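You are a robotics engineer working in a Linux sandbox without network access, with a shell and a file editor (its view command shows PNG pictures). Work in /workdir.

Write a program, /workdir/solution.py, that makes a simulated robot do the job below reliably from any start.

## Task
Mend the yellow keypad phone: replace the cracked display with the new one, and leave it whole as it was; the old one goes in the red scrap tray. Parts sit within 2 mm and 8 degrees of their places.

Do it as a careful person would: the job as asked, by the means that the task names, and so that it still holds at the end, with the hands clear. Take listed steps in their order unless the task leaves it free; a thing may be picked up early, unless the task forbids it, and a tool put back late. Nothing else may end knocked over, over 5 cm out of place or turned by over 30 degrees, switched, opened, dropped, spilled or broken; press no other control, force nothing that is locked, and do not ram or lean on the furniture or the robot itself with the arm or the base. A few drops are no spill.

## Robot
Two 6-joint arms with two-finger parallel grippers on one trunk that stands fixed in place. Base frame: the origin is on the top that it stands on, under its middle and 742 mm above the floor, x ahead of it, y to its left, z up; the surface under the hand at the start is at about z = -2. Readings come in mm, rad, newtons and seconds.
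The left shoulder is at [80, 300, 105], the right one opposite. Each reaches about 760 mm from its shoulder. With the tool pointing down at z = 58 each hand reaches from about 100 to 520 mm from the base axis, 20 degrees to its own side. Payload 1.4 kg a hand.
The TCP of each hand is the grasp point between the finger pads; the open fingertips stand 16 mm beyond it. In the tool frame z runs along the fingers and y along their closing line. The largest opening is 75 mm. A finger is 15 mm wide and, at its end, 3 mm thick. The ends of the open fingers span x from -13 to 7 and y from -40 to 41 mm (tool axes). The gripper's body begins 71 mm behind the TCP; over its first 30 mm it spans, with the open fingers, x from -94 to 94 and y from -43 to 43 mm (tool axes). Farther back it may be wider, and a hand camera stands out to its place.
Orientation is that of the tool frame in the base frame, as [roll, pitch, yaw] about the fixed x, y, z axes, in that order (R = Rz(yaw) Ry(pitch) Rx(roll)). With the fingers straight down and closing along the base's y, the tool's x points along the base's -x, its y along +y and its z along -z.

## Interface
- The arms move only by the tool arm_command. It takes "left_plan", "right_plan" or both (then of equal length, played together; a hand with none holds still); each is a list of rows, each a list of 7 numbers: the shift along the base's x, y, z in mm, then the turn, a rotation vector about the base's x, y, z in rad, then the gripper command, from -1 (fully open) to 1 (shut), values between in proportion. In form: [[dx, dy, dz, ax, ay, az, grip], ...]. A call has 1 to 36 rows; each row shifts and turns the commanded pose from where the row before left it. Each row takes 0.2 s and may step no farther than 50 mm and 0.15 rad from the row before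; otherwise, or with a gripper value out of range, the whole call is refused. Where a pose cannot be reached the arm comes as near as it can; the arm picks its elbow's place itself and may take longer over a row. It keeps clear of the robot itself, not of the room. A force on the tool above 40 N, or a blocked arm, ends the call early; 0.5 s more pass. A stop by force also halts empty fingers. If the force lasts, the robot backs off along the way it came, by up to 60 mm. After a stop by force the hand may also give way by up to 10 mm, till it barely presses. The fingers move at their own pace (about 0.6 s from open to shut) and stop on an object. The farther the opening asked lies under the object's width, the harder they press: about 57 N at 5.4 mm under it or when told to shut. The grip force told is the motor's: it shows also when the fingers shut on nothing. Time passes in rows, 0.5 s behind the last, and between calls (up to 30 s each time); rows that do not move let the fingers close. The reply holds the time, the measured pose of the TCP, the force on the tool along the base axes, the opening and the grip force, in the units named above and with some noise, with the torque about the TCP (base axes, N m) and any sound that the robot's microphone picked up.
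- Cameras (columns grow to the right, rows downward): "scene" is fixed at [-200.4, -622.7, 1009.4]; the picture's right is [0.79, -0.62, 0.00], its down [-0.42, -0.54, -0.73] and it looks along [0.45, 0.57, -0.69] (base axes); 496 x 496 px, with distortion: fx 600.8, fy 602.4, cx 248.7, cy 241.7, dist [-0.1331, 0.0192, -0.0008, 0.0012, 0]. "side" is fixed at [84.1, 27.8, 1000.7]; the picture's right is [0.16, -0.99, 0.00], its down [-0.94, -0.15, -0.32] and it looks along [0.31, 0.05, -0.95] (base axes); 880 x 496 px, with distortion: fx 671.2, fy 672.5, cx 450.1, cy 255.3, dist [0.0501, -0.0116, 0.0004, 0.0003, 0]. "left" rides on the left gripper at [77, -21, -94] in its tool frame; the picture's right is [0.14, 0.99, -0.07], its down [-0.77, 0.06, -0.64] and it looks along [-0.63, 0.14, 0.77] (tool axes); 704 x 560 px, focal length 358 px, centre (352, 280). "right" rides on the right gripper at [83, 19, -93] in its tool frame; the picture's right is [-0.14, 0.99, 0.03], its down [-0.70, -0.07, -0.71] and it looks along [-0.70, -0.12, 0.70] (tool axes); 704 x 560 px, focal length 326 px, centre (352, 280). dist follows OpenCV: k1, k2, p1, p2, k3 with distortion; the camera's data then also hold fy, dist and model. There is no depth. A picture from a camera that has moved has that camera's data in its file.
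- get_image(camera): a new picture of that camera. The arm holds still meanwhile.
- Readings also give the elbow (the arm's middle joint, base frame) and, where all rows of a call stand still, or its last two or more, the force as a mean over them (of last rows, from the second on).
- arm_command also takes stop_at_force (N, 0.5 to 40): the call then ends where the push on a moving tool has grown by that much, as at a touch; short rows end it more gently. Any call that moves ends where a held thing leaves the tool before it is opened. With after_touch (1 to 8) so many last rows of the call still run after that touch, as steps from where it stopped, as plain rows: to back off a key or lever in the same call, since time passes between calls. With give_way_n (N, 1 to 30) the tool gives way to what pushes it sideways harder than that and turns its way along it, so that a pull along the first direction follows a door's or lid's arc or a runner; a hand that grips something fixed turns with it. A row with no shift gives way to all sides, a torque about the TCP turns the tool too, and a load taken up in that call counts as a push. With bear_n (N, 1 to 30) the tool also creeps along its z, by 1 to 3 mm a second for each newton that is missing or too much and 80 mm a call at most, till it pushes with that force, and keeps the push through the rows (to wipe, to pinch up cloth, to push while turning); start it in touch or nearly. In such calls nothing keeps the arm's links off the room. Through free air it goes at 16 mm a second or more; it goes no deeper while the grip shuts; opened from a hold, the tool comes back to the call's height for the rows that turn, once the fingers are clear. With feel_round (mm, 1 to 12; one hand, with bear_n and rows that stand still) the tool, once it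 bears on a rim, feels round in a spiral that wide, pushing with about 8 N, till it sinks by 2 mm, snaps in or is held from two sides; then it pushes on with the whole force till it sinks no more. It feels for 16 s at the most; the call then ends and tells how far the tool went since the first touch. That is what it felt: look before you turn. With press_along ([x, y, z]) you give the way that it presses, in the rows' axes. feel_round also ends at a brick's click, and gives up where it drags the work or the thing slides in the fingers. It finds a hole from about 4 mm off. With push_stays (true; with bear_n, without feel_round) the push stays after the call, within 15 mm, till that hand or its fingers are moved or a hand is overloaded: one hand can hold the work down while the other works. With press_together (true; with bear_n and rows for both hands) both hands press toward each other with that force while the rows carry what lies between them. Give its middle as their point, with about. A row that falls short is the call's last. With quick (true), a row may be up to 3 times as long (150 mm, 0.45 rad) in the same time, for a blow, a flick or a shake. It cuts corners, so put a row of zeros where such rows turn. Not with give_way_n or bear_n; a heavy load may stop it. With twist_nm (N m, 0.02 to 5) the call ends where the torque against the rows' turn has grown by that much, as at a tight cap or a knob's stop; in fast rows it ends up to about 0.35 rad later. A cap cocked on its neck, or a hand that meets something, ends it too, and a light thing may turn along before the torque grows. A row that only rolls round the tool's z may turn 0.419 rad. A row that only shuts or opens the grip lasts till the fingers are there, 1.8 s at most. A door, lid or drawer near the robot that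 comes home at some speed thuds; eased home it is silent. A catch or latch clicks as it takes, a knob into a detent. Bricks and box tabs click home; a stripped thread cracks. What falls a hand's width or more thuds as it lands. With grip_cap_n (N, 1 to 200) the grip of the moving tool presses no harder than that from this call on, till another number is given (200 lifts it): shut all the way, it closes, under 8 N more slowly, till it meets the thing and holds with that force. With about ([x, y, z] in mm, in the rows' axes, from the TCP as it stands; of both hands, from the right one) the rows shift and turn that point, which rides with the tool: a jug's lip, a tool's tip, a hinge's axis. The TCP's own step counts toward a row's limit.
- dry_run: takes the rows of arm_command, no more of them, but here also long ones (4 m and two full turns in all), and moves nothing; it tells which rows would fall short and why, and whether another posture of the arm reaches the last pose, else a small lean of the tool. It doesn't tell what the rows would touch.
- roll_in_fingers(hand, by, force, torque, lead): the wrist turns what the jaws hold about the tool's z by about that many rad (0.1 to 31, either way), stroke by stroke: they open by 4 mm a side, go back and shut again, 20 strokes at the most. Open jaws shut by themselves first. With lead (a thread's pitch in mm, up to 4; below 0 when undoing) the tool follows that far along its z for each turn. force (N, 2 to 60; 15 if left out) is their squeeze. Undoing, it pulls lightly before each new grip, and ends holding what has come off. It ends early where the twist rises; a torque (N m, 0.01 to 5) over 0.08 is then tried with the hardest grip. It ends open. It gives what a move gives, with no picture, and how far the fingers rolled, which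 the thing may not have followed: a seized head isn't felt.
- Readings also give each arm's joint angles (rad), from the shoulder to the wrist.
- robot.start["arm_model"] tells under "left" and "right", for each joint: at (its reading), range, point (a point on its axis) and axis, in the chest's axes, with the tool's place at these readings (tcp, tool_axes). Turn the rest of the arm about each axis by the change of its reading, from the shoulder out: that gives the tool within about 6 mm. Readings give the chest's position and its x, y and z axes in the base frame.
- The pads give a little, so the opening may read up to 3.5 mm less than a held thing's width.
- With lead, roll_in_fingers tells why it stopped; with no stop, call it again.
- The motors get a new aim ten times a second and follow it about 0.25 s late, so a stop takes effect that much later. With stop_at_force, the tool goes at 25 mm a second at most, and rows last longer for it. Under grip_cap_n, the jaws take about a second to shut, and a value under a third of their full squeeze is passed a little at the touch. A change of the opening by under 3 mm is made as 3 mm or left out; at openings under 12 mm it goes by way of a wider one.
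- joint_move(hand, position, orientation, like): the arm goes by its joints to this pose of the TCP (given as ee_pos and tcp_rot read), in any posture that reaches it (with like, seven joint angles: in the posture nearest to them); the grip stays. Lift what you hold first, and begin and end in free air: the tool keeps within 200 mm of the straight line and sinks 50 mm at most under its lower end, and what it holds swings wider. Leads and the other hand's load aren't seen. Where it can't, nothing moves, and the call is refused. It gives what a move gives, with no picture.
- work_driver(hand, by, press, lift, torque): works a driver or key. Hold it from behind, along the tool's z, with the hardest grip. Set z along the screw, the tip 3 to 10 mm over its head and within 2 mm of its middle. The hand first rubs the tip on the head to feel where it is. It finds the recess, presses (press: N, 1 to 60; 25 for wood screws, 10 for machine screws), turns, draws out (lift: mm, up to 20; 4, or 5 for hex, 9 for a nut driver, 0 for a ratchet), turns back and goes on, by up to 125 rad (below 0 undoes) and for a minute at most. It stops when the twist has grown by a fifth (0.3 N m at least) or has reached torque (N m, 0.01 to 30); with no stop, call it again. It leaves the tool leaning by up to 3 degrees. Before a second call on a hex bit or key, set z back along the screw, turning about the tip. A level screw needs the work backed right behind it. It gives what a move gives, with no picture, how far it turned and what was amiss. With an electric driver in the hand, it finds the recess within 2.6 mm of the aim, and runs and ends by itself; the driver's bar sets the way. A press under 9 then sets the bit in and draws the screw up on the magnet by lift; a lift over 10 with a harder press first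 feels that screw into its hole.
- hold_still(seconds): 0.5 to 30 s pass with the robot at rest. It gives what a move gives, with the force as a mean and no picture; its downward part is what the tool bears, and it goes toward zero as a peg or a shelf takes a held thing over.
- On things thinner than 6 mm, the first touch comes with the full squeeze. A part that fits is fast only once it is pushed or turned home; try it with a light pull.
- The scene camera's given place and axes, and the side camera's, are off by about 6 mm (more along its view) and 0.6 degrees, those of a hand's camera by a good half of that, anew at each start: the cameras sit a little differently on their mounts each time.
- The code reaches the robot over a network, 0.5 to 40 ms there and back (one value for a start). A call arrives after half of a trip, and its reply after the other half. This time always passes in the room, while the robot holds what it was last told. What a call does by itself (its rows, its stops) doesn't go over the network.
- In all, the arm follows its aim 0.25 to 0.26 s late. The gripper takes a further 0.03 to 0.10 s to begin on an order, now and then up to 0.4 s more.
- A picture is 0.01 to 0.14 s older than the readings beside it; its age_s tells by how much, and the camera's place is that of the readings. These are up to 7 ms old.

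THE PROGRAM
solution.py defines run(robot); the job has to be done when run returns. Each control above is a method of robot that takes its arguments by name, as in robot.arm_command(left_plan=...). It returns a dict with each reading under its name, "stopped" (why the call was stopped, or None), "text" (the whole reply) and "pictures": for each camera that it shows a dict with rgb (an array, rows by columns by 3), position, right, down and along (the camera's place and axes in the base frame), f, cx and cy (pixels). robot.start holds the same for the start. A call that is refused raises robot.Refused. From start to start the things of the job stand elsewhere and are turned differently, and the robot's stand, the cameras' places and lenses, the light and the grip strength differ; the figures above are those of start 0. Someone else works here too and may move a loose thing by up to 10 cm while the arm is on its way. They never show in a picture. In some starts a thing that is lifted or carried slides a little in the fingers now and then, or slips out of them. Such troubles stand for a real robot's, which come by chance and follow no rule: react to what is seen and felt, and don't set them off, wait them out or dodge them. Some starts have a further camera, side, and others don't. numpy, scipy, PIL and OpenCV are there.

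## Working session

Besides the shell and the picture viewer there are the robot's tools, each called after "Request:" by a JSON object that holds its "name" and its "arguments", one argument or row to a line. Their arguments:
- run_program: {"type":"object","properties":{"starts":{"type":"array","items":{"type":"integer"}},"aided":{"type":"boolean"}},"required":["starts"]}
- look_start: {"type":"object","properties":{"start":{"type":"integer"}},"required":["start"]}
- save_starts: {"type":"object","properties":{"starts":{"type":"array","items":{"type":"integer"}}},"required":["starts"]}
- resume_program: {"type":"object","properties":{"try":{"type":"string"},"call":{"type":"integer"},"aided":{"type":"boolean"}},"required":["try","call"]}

Start 0 reads:
time: 0.0
left_ee_pos: [398.5, 291.2, 114.7]
left_tcp_rot: [-3.119, 0.0, -3.14]
left_contact_force: [-0.2, -0.2, 0.1]
left_wrist_torque: [-0.05, 0.0, 0.0]
left_opening: 75.1
left_grip_force: 0.1
left_joint angles: [0.014, 0.431, 0.0, 1.339, 1.37, 1.548, 0.016]
left_elbow: [190.1, 298.0, 345.0]
right_ee_pos: [398.4, -292.0, 121.7]
right_tcp_rot: [3.121, -0.013, 3.131]
right_contact_force: [-0.6, 0.8, -1.1]
right_wrist_torque: [-0.01, 0.0, -0.03]
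right_opening: 75.1
right_grip_force: 0.0
right_joint angles: [0.01, 0.447, 0.0, 1.29, 1.417, 1.55, 0.021]
right_elbow: [194.0, -299.0, 343.1]
chest position: [0.0, -0.0, 105.0]
chest axes: [[1.0, 0.0, 0.0], [0.0, 1.0, 0.0], [0.0, 0.0, 1.0]]
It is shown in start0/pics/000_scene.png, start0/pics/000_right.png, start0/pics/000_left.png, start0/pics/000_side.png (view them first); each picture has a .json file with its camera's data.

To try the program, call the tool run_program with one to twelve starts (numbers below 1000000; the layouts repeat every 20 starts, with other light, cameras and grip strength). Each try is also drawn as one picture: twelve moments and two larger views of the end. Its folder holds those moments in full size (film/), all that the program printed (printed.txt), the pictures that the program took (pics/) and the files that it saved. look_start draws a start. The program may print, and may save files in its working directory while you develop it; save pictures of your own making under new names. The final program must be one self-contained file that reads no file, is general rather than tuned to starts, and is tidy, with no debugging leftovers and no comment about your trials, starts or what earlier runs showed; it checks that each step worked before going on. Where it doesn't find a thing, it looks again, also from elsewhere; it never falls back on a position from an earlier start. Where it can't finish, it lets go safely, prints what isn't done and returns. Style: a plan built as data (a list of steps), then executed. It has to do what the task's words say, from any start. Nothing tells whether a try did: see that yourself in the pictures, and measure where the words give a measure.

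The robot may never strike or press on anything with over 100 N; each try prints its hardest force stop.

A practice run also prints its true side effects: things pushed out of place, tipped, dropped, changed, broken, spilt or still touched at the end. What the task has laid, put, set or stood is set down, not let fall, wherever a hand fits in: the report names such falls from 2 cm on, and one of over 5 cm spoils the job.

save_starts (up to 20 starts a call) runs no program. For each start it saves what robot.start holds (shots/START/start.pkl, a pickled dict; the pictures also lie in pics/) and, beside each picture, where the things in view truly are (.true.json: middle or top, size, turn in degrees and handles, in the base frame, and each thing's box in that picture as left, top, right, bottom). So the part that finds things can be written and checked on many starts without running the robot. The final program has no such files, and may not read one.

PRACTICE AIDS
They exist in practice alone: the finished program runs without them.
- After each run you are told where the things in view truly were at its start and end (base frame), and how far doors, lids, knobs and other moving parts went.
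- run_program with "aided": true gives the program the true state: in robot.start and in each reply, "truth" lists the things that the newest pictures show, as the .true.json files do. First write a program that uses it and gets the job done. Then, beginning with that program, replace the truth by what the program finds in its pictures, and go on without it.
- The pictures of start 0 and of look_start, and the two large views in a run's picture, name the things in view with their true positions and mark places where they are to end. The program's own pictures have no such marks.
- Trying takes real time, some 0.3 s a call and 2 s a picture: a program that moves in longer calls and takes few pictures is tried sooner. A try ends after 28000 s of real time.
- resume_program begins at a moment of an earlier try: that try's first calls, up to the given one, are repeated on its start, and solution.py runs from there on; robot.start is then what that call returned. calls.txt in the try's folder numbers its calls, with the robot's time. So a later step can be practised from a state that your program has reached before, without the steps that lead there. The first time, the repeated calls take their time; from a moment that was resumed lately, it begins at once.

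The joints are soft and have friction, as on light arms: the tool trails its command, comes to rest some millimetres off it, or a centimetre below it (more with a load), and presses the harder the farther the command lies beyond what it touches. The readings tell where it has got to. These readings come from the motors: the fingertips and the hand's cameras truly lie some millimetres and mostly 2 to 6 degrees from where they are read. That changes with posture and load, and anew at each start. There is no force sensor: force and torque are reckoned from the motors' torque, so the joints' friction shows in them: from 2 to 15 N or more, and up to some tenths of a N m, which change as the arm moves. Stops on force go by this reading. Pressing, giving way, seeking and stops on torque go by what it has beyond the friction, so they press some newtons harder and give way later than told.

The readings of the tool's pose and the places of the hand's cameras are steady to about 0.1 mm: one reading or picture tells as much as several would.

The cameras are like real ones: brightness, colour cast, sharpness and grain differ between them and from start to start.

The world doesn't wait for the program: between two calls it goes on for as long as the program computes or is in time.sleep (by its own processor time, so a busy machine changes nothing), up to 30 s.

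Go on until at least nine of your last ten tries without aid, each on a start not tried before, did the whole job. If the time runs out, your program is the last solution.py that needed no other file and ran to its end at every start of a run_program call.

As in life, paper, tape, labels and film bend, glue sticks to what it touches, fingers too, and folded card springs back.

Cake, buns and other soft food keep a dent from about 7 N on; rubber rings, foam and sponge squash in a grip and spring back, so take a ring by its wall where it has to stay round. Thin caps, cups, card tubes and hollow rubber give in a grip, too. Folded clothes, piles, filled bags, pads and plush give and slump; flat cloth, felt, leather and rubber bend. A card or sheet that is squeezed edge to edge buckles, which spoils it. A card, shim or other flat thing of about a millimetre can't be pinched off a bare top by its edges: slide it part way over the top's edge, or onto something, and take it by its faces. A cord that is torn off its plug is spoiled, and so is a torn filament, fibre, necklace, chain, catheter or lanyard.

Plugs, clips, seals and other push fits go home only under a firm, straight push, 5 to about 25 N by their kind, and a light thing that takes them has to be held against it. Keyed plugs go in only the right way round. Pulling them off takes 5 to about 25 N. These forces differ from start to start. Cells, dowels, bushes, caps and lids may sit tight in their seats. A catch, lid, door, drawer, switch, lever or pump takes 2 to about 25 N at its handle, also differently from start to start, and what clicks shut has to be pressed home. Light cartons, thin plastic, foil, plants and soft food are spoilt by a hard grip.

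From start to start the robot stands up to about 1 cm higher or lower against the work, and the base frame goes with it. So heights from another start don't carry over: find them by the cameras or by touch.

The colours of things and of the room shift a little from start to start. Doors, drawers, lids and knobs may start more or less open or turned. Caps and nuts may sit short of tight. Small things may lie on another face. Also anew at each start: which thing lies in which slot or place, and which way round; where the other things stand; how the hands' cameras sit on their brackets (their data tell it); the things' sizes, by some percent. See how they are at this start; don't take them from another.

```bash
cd /workdir; ls -laR . | head -50; cat start0/pics/*.json; nproc; free -g; python3 -c "import cv2, scipy, numpy; print(cv2.__version__, scipy.__version__, numpy.__version__)"; pip list 2>/dev/null
```

```text
.:
total 16
drwxr-xr-x  4 agent agent 4096 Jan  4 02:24 .
drwxr-xr-x 22 root  root  4096 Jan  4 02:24 ..
drwxr-xr-x  2 agent agent 4096 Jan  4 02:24 pics
drwxr-xr-x  3 agent agent 4096 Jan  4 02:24 start0

./pics:
total 8
drwxr-xr-x 2 agent agent 4096 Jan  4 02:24 .
drwxr-xr-x 4 agent agent 4096 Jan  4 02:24 ..

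./start0:
total 12
drwxr-xr-x 3 agent agent 4096 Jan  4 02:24 .
drwxr-xr-x 4 agent agent 4096 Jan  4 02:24 ..
drwxr-xr-x 2 agent agent 4096 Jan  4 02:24 pics

./start0/pics:
total 1784
drwxr-xr-x 2 agent agent   4096 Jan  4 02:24 .
drwxr-xr-x 3 agent agent   4096 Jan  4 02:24 ..
-rw-r--r-- 1 agent agent    195 Jan  1  1970 000_left.json
-rw-r--r-- 1 agent agent 465230 Jan  1  1970 000_left.png
-rw-r--r-- 1 agent agent    196 Jan  1  1970 000_right.json
-rw-r--r-- 1 agent agent 475876 Jan  1  1970 000_right.png
-rw-r--r-- 1 agent agent    275 Jan  1  1970 000_scene.json
-rw-r--r-- 1 agent agent 315373 Jan  1  1970 000_scene.png
-rw-r--r-- 1 agent agent    270 Jan  1  1970 000_side.json
-rw-r--r-- 1 agent agent 540438 Jan  1  1970 000_side.png
{"position": [319.6, 272.0, 208.6], "right": [-0.1399, 0.9891, 0.0458], "down": [0.7665, 0.0789, 0.6373], "along": [0.6268, 0.1241, -0.7692], "f": 358.0, "cx": 352.0, "cy": 280.0, "age_s": 0.042}{"position": [316.7, -274.0, 215.9], "right": [0.1478, 0.989, -0.0135], "down": [0.7085, -0.0963, 0.699], "along": [0.6901, -0.1129, -0.7149], "f": 326.2, "cx": 352.0, "cy": 280.0, "age_s": 0.033}{"position": [-200.4, -622.7, 1009.4], "right": [0.787, -0.6169, 0.0], "down": [-0.4241, -0.5411, -0.7262], "along": [0.448, 0.5715, -0.6875], "f": 600.8, "cx": 248.7, "cy": 241.7, "fy": 602.4, "dist": [-0.1331, 0.0192, -0.0008, 0.0012, 0], "model": "radial", "age_s": 0.042}{"position": [84.1, 27.8, 1000.7], "right": [0.161, -0.987, 0.0], "down": [-0.9358, -0.1527, -0.3177], "along": [0.3136, 0.0512, -0.9482], "f": 671.2, "cx": 450.1, "cy": 255.3, "fy": 672.5, "dist": [0.0501, -0.0116, 0.0004, 0.0003, 0], "model": "radial", "age_s": 0.029}2
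               total        used        free      shared  buff/cache   available
Mem:               3           0           3           0           0           3
Swap:              0           0           0
4.12.0 1.16.1 2.3.5
```

View /workdir/start0/pics/000_scene.png

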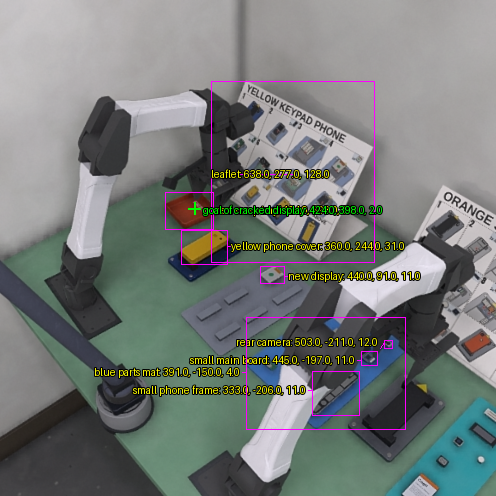

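View /workdir/start0/pics/000_right.png

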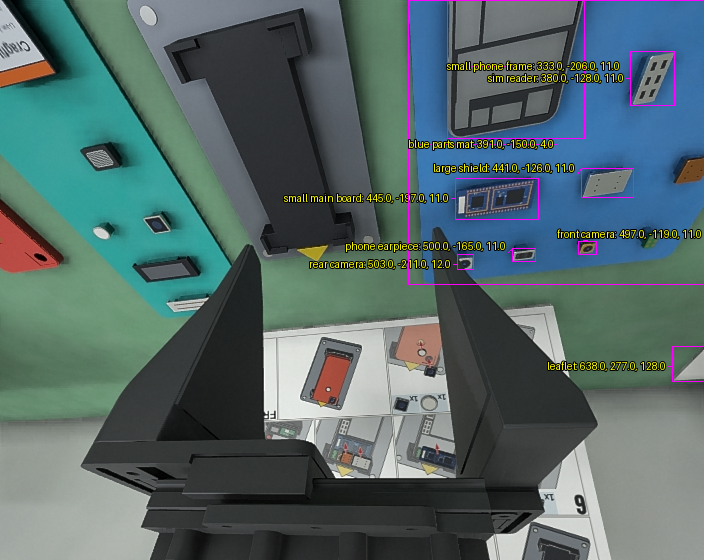

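View /workdir/start0/pics/000_left.png

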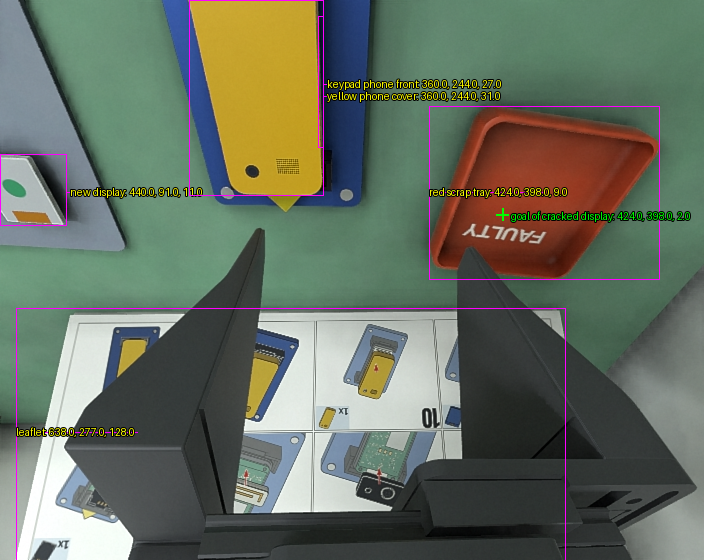

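View /workdir/start0/pics/000_side.png

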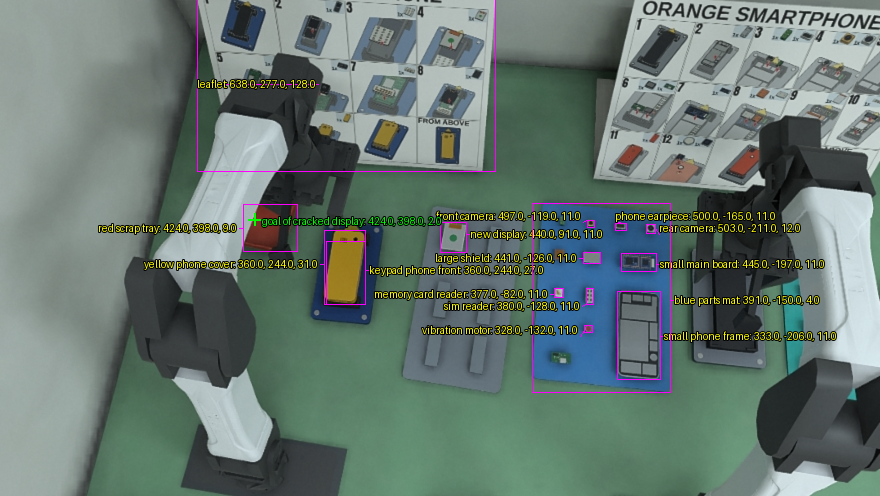

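Request:
{"name": "save_starts", "arguments": {
  "starts": [0,1,2,3,4,5,6,7,8,9,10,11,12,13,14,15,16,17,18,19]
}}

```text
shots/0: start.pkl, pics/000_scene.true.json, pics/000_right.true.json, pics/000_left.true.json, pics/000_side.true.json
shots/1: start.pkl, pics/000_scene.true.json, pics/000_right.true.json, pics/000_left.true.json, pics/000_side.true.json
shots/2: start.pkl, pics/000_scene.true.json, pics/000_right.true.json, pics/000_left.true.json, pics/000_side.true.json
shots/3: start.pkl, pics/000_scene.true.json, pics/000_right.true.json, pics/000_left.true.json, pics/000_side.true.json
shots/4: start.pkl, pics/000_scene.true.json, pics/000_right.true.json, pics/000_left.true.json, pics/000_side.true.json
shots/5: start.pkl, pics/000_scene.true.json, pics/000_right.true.json, pics/000_left.true.json, pics/000_side.true.json
shots/6: start.pkl, pics/000_scene.true.json, pics/000_right.true.json, pics/000_left.true.json, pics/000_side.true.json
shots/7: start.pkl, pics/000_scene.true.json, pics/000_right.true.json, pics/000_left.true.json, pics/000_side.true.json
shots/8: start.pkl, pics/000_scene.true.json, pics/000_right.true.json, pics/000_left.true.json, pics/000_side.true.json
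shots/9: start.pkl, pics/000_scene.true.json, pics/000_right.true.json, pics/000_left.true.json, pics/000_side.true.json
shots/10: start.pkl, pics/000_scene.true.json, pics/000_right.true.json, pics/000_left.true.json, pics/000_side.true.json
shots/11: start.pkl, pics/000_scene.true.json, pics/000_right.true.json, pics/000_left.true.json, pics/000_side.true.json
shots/12: start.pkl, pics/000_scene.true.json, pics/000_right.true.json, pics/000_left.true.json, pics/000_side.true.json
shots/13: start.pkl, pics/000_scene.true.json, pics/000_right.true.json, pics/000_left.true.json, pics/000_side.true.json
shots/14: start.pkl, pics/000_scene.true.json, pics/000_right.true.json, pics/000_left.true.json, pics/000_side.true.json
shots/15: start.pkl, pics/000_scene.true.json, pics/000_right.true.json, pics/000_left.true.json, pics/000_side.true.json
shots/16: start.pkl, pics/000_scene.true.json, pics/000_right.true.json, pics/000_left.true.json, pics/000_side.true.json
shots/17: start.pkl, pics/000_scene.true.json, pics/000_right.true.json, pics/000_left.true.json, pics/000_side.true.json
shots/18: start.pkl, pics/000_scene.true.json, pics/000_right.true.json, pics/000_left.true.json, pics/000_side.true.json
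shots/19: start.pkl, pics/000_scene.true.json, pics/000_right.true.json, pics/000_left.true.json, pics/000_side.true.json
```

```bash
cd /workdir; ls shots/0 shots/0/pics; cat shots/0/pics/000_side.true.json; echo; cat shots/0/pics/000_left.true.json; python3 -c "
import pickle
s=pickle.load(open('shots/0/start.pkl','rb'))
for k,v in s.items():
    if k=='pictures':
        for c,p in v.items(): print(c,{a:(b if a!='rgb' else b.shape) for a,b in p.items()})
    else: print(k,v)
"
```

```text
shots/0:
pics
start.pkl

shots/0/pics:
000_left.json
000_left.png
000_left.true.json
000_right.json
000_right.png
000_right.true.json
000_scene.json
000_scene.png
000_scene.true.json
000_side.json
000_side.png
000_side.true.json
{"time_s": 0.0, "things": [{"name": "new display", "centre": [440.0, 91.0, 11.0], "size": [34.0, 44.0, 4.0], "yaw": -90.0, "tilt": 0, "foot_top_z": [9.0, 13.0], "box": [440, 222, 466, 252]}, {"name": "keypad phone front", "centre": [360.0, 244.0, 27.0], "size": [47.0, 109.0, 9.0], "yaw": -86.0, "tilt": 0, "foot_top_z": [22.0, 31.0], "box": [326, 241, 365, 304]}, {"name": "yellow phone cover", "centre": [360.0, 244.0, 31.0], "size": [47.0, 109.0, 14.0], "yaw": -86.0, "tilt": 0, "foot_top_z": [24.0, 38.0], "box": [324, 230, 365, 304]}, {"name": "red scrap tray", "top": [424.0, 398.0, 2.0], "size": [94.0, 97.0], "yaw": -93.0}, {"name": "small main board", "centre": [445.0, -197.0, 11.0], "size": [52.0, 23.0, 3.0], "yaw": -86.0, "tilt": 0, "foot_top_z": [9.0, 12.0], "box": [621, 253, 656, 271]}, {"name": "small phone frame", "centre": [333.0, -206.0, 11.0], "size": [61.0, 130.0, 4.0], "yaw": -86.0, "tilt": 0, "foot_top_z": [9.0, 13.0], "box": [617, 291, 660, 379]}, {"name": "red scrap tray", "centre": [424.0, 398.0, 9.0], "size": [100.0, 103.0, 21.0], "yaw": -93.0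, "tilt": 0, "foot_top_z": [-2.0, 19.0], "box": [243, 204, 297, 251]}, {"name": "rear camera", "centre": [503.0, -211.0, 12.0], "size": [12.0, 12.0, 5.0], "yaw": -86.0, "tilt": 0, "foot_top_z": [9.0, 14.0], "box": [646, 224, 655, 233]}, {"name": "blue parts mat", "centre": [391.0, -150.0, 4.0], "size": [201.0, 281.0, 11.0], "yaw": -86.0, "tilt": 0, "foot_top_z": [-2.0, 9.0], "box": [532, 203, 670, 392]}, {"name": "phone earpiece", "centre": [500.0, -165.0, 11.0], "size": [16.0, 9.0, 3.0], "yaw": -86.0, "tilt": 0, "foot_top_z": [9.0, 13.0], "box": [615, 223, 626, 230]}, {"name": "sim reader", "centre": [380.0, -128.0, 11.0], "size": [11.0, 23.0, 3.0], "yaw": -86.0, "tilt": 0, "foot_top_z": [9.0, 13.0], "box": [586, 288, 593, 304]}, {"name": "large shield", "centre": [441.0, -126.0, 11.0], "size": [25.0, 16.0, 3.0], "yaw": -86.0, "tilt": 0, "foot_top_z": [9.0, 12.0], "box": [583, 252, 600, 263]}, {"name": "vibration motor", "centre": [328.0, -132.0, 11.0], "size": [11.0, 11.0, 4.0], "yaw": -86.0, "tilt": 0, "foot_top_z": [9.0, 13.0], "box": [584, 325, 592, 332]}, {"name": "front camera", "centre": [497.0, -119.0, 11.0], "size": [9.0, 9.0, 4.0], "yaw": -86.0, "tilt": 0, "foot_top_z": [9.0, 13.0], "box": [587, 220, 594, 227]}, {"name": "leaflet", "centre": [638.0, 277.0, 128.0], "size": [412.0, 189.0, 260.0], "yaw": -85.0, "tilt": 0, "foot_top_z": [-2.0, 258.0], "box": [197, -2, 495, 171]}, {"name": "memory card reader", "centre": [377.0, -82.0, 11.0], "size": [10.0, 13.0, 3.0], "yaw": -86.0, "tilt": 0, "foot_top_z": [9.0, 12.0], "box": [554, 288, 563, 297]}]}
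{"time_s": 0.0, "things": [{"name": "new display", "centre": [440.0, 91.0, 11.0], "size": [34.0, 44.0, 4.0], "yaw": -90.0, "tilt": 0, "foot_top_z": [9.0, 13.0], "box": [0, 154, 66, 225]}, {"name": "keypad phone front", "centre": [360.0, 244.0, 27.0], "size": [47.0, 109.0, 9.0], "yaw": -86.0, "tilt": 0, "foot_top_z": [22.0, 31.0], "box": [318, 16, 323, 147]}, {"name": "yellow phone cover", "centre": [360.0, 244.0, 31.0], "size": [47.0, 109.0, 14.0], "yaw": -86.0, "tilt": 0, "foot_top_z": [24.0, 38.0], "box": [189, 0, 323, 195]}, {"name": "red scrap tray", "top": [424.0, 398.0, 2.0], "size": [94.0, 97.0], "yaw": -93.0}, {"name": "small main board", "centre": [445.0, -197.0, 11.0], "size": [52.0, 23.0, 3.0], "yaw": -86.0, "tilt": 0, "foot_top_z": [9.0, 12.0]}, {"name": "small phone frame", "centre": [333.0, -206.0, 11.0], "size": [61.0, 130.0, 4.0], "yaw": -86.0, "tilt": 0, "foot_top_z": [9.0, 13.0]}, {"name": "red scrap tray", "centre": [424.0, 398.0, 9.0], "size": [100.0, 103.0, 21.0], "yaw": -93.0, "tilt": 0, "foot_top_z": [-2.0, 19.0], "box": [429, 106, 659, 279]}, {"name": "rear camera", "centre": [503.0, -211.0, 12.0], "size": [12.0, 12.0, 5.0], "yaw": -86.0, "tilt": 0, "foot_top_z": [9.0, 14.0]}, {"name": "blue parts mat", "centre": [391.0, -150.0, 4.0], "size": [201.0, 281.0, 11.0], "yaw": -86.0, "tilt": 0, "foot_top_z": [-2.0, 9.0]}, {"name": "phone earpiece", "centre": [500.0, -165.0, 11.0], "size": [16.0, 9.0, 3.0], "yaw": -86.0, "tilt": 0, "foot_top_z": [9.0, 13.0]}, {"name": "sim reader", "centre": [380.0, -128.0, 11.0], "size": [11.0, 23.0, 3.0], "yaw": -86.0, "tilt": 0, "foot_top_z": [9.0, 13.0]}, {"name": "large shield", "centre": [441.0, -126.0, 11.0], "size": [25.0, 16.0, 3.0], "yaw": -86.0, "tilt": 0, "foot_top_z": [9.0, 12.0]}, {"name": "vibration motor",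 "centre": [328.0, -132.0, 11.0], "size": [11.0, 11.0, 4.0], "yaw": -86.0, "tilt": 0, "foot_top_z": [9.0, 13.0]}, {"name": "front camera", "centre": [497.0, -119.0, 11.0], "size": [9.0, 9.0, 4.0], "yaw": -86.0, "tilt": 0, "foot_top_z": [9.0, 13.0]}, {"name": "leaflet", "centre": [638.0, 277.0, 128.0], "size": [412.0, 189.0, 260.0], "yaw": -85.0, "tilt": 0, "foot_top_z": [-2.0, 258.0], "box": [16, 308, 565, 560]}, {"name": "memory card reader", "centre": [377.0, -82.0, 11.0], "size": [10.0, 13.0, 3.0], "yaw": -86.0, "tilt": 0, "foot_top_z": [9.0, 12.0]}]}stopped None
text time: 0.0
left_ee_pos: [398.5, 291.2, 114.7]
left_tcp_rot: [-3.119, 0.0, -3.14]
left_contact_force: [-0.2, -0.2, 0.1]
left_wrist_torque: [-0.05, 0.0, 0.0]
left_opening: 75.1
left_grip_force: 0.1
left_joint angles: [0.014, 0.431, 0.0, 1.339, 1.37, 1.548, 0.016]
left_elbow: [190.1, 298.0, 345.0]
right_ee_pos: [398.4, -292.0, 121.7]
right_tcp_rot: [3.121, -0.013, 3.131]
right_contact_force: [-0.6, 0.8, -1.1]
right_wrist_torque: [-0.01, 0.0, -0.03]
right_opening: 75.1
right_grip_force: 0.0
right_joint angles: [0.01, 0.447, 0.0, 1.29, 1.417, 1.55, 0.021]
right_elbow: [194.0, -299.0, 343.1]
chest position: [0.0, -0.0, 105.0]
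chest axes: [[1.0, 0.0, 0.0], [0.0, 1.0, 0.0], [0.0, 0.0, 1.0]]
time 0.0
left_ee_pos [398.5, 291.2, 114.7]
left_tcp_rot [-3.119, 0.0, -3.14]
left_contact_force [-0.2, -0.2, 0.1]
left_wrist_torque [-0.05, 0.0, 0.0]
left_opening 75.1
left_grip_force 0.1
left_joint angles [0.014, 0.431, 0.0, 1.339, 1.37, 1.548, 0.016]
left_elbow [190.1, 298.0, 345.0]
right_ee_pos [398.4, -292.0, 121.7]
right_tcp_rot [3.121, -0.013, 3.131]
right_contact_force [-0.6, 0.8, -1.1]
right_wrist_torque [-0.01, 0.0, -0.03]
right_opening 75.1
right_grip_force 0.0
right_joint angles [0.01, 0.447, 0.0, 1.29, 1.417, 1.55, 0.021]
right_elbow [194.0, -299.0, 343.1]
chest position [0.0, -0.0, 105.0]
chest axes [[1.0, 0.0, 0.0], [0.0, 1.0, 0.0], [0.0, 0.0, 1.0]]
scene {'position': array([-200.4, -622.7, 1009.4]), 'right': array([ 0.787 , -0.6169,  0.    ]), 'down': array([-0.4241, -0.5411, -0.7262]), 'along': array([ 0.448 ,  0.5715, -0.6875]), 'f': 600.8, 'cx': 248.7, 'cy': 241.7, 'fy': 602.4, 'dist': array([-0.1331,  0.0192, -0.0008,  0.0012,  0.    ]), 'model': 'radial', 'age_s': 0.042, 'rgb': (496, 496, 3)}
right {'position': array([ 316.7, -274. ,  215.9]), 'right': array([ 0.1478,  0.989 , -0.0135]), 'down': array([ 0.7085, -0.0963,  0.699 ]), 'along': array([ 0.6901, -0.1129, -0.7149]), 'f': 326.2, 'cx': 352.0, 'cy': 280.0, 'age_s': 0.033, 'rgb': (560, 704, 3)}
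left {'position': array([319.6, 272. , 208.6]), 'right': array([-0.1399,  0.9891,  0.0458]), 'down': array([0.7665, 0.0789, 0.6373]), 'along': array([ 0.6268,  0.1241, -0.7692]), 'f': 358.0, 'cx': 352.0, 'cy': 280.0, 'age_s': 0.042, 'rgb': (560, 704, 3)}
side {'position': array([  84.1,   27.8, 1000.7]), 'right': array([ 0.161, -0.987,  0.   ]), 'down': array([-0.9358, -0.1527, -0.3177]), 'along': array([ 0.3136,  0.0512, -0.9482]), 'f': 671.2, 'cx': 450.1, 'cy': 255.3, 'fy': 672.5, 'dist': array([ 0.0501, -0.0116,  0.0004,  0.0003,  0.    ]), 'model': 'radial', 'age_s': 0.029, 'rgb': (496, 880, 3)}
arm_model {'left': {'at': [0.01326, 0.43127, 0.0, 1.33919, 1.37061, 1.54881, 0.01553], 'range': [[-2.58309, 3.01942], [-1.53589, 2.05949], [0.0, 0.0], [0.03491, 3.05433], [-1.53589, 1.53589], [0.03491, 3.10669], [-2.05949, 2.05949]], 'point': [[60.0, 300.0, -40.9], [80.0, 299.7, 0.0], [80.0, 299.7, 0.0], [190.3, 298.3, 239.9], [442.4, 294.9, 250.1], [481.9, 294.4, 176.1], [442.4, 294.2, 140.8]], 'axis': [[0.0, 0.0, -1.0], [0.0132, 0.9999, 0.0], [0.0, 0.0, 0.0], [0.0132, 0.9999, 0.0], [0.0132, 0.9999, 0.0], [0.9999, -0.0132, 0.0005], [-0.0002, 0.022, 0.9998]], 'slides': [False, False, False, False, False, False, False], 'tcp': [398.4, 291.2, 9.8], 'tool_axes': [[-1.0, -0.0023, -0.0002], [-0.0023, 0.9998, -0.022], [0.0002, -0.022, -0.9998]]}, 'right': {'at': [0.00995, 0.44733, 0.0, 1.2905, 1.41721, 1.54968, 0.02042], 'range': [[-2.58309, 3.01942], [-1.53589, 2.05949], [0.0, 0.0], [0.03491, 3.05433], [-1.53589, 1.53589], [0.03491, 3.10669], [-2.05949, 2.05949]], 'point': [[60.0, -300.0, -40.9], [80.0, -299.8, 0.0], [80.0, -299.8, 0.0], [194.2, -298.6, 238.1], [445.8, -296.2, 256.4], [484.3, -295.8, 181.9], [444.3, -295.5, 147.2]], 'axis': [[0.0, 0.0, 1.0], [-0.0099, 1.0, 0.0], [0.0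, 0.0, 0.0], [-0.0099, 1.0, 0.0], [-0.0099, 1.0, 0.0], [-0.9999, -0.0099, 0.0135], [-0.0137, 0.021, -0.9997]], 'slides': [False, False, False, False, False, False, False], 'tcp': [398.5, -292.2, 16.8], 'tool_axes': [[-0.9999, 0.0105, 0.014], [0.0108, 0.9997, 0.0208], [-0.0137, 0.021, -0.9997]]}}
```

```bash
cd /workdir; mkdir -p tmp; python3 -c "
import cv2, numpy as np
for cam,sc,n in (('side',0.55,4),('scene',0.8,5)):
    ims=[]
    for i in range(20):
        im=cv2.imread(f'shots/{i}/pics/000_{cam}.png'); print(i,cam,im.shape)
        im=cv2.resize(im,(484,273) if cam=='side' else (396,396),interpolation=cv2.INTER_AREA)
        cv2.putText(im,str(i),(5,25),0,1,(0,0,255),2); ims.append(im)
    cv2.imwrite(f'tmp/all_{cam}.png',np.vstack([np.hstack(ims[j:j+n]) for j in range(0,20,n)]))
"
```

```text
0 side (496, 880, 3)
1 side (496, 880, 3)
2 side (496, 880, 3)
3 side (496, 880, 3)
4 side (496, 880, 3)
5 side (496, 880, 3)
6 side (496, 880, 3)
7 side (496, 880, 3)
8 side (496, 880, 3)
9 side (496, 880, 3)
10 side (496, 880, 3)
11 side (496, 880, 3)
12 side (496, 880, 3)
13 side (496, 880, 3)
14 side (496, 880, 3)
15 side (496, 880, 3)
16 side (496, 880, 3)
17 side (496, 880, 3)
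18 side (496, 880, 3)
19 side (496, 880, 3)
0 scene (496, 496, 3)
1 scene (496, 496, 3)
2 scene (496, 496, 3)
3 scene (496, 496, 3)
4 scene (496, 496, 3)
5 scene (496, 496, 3)
6 scene (496, 496, 3)
7 scene (496, 496, 3)
8 scene (496, 496, 3)
9 scene (496, 496, 3)
10 scene (496, 496, 3)
11 scene (496, 496, 3)
12 scene (496, 496, 3)
13 scene (496, 496, 3)
14 scene (496, 496, 3)
15 scene (496, 496, 3)
16 scene (496, 496, 3)
17 scene (496, 496, 3)
18 scene (496, 496, 3)
19 scene (496, 496, 3)
```

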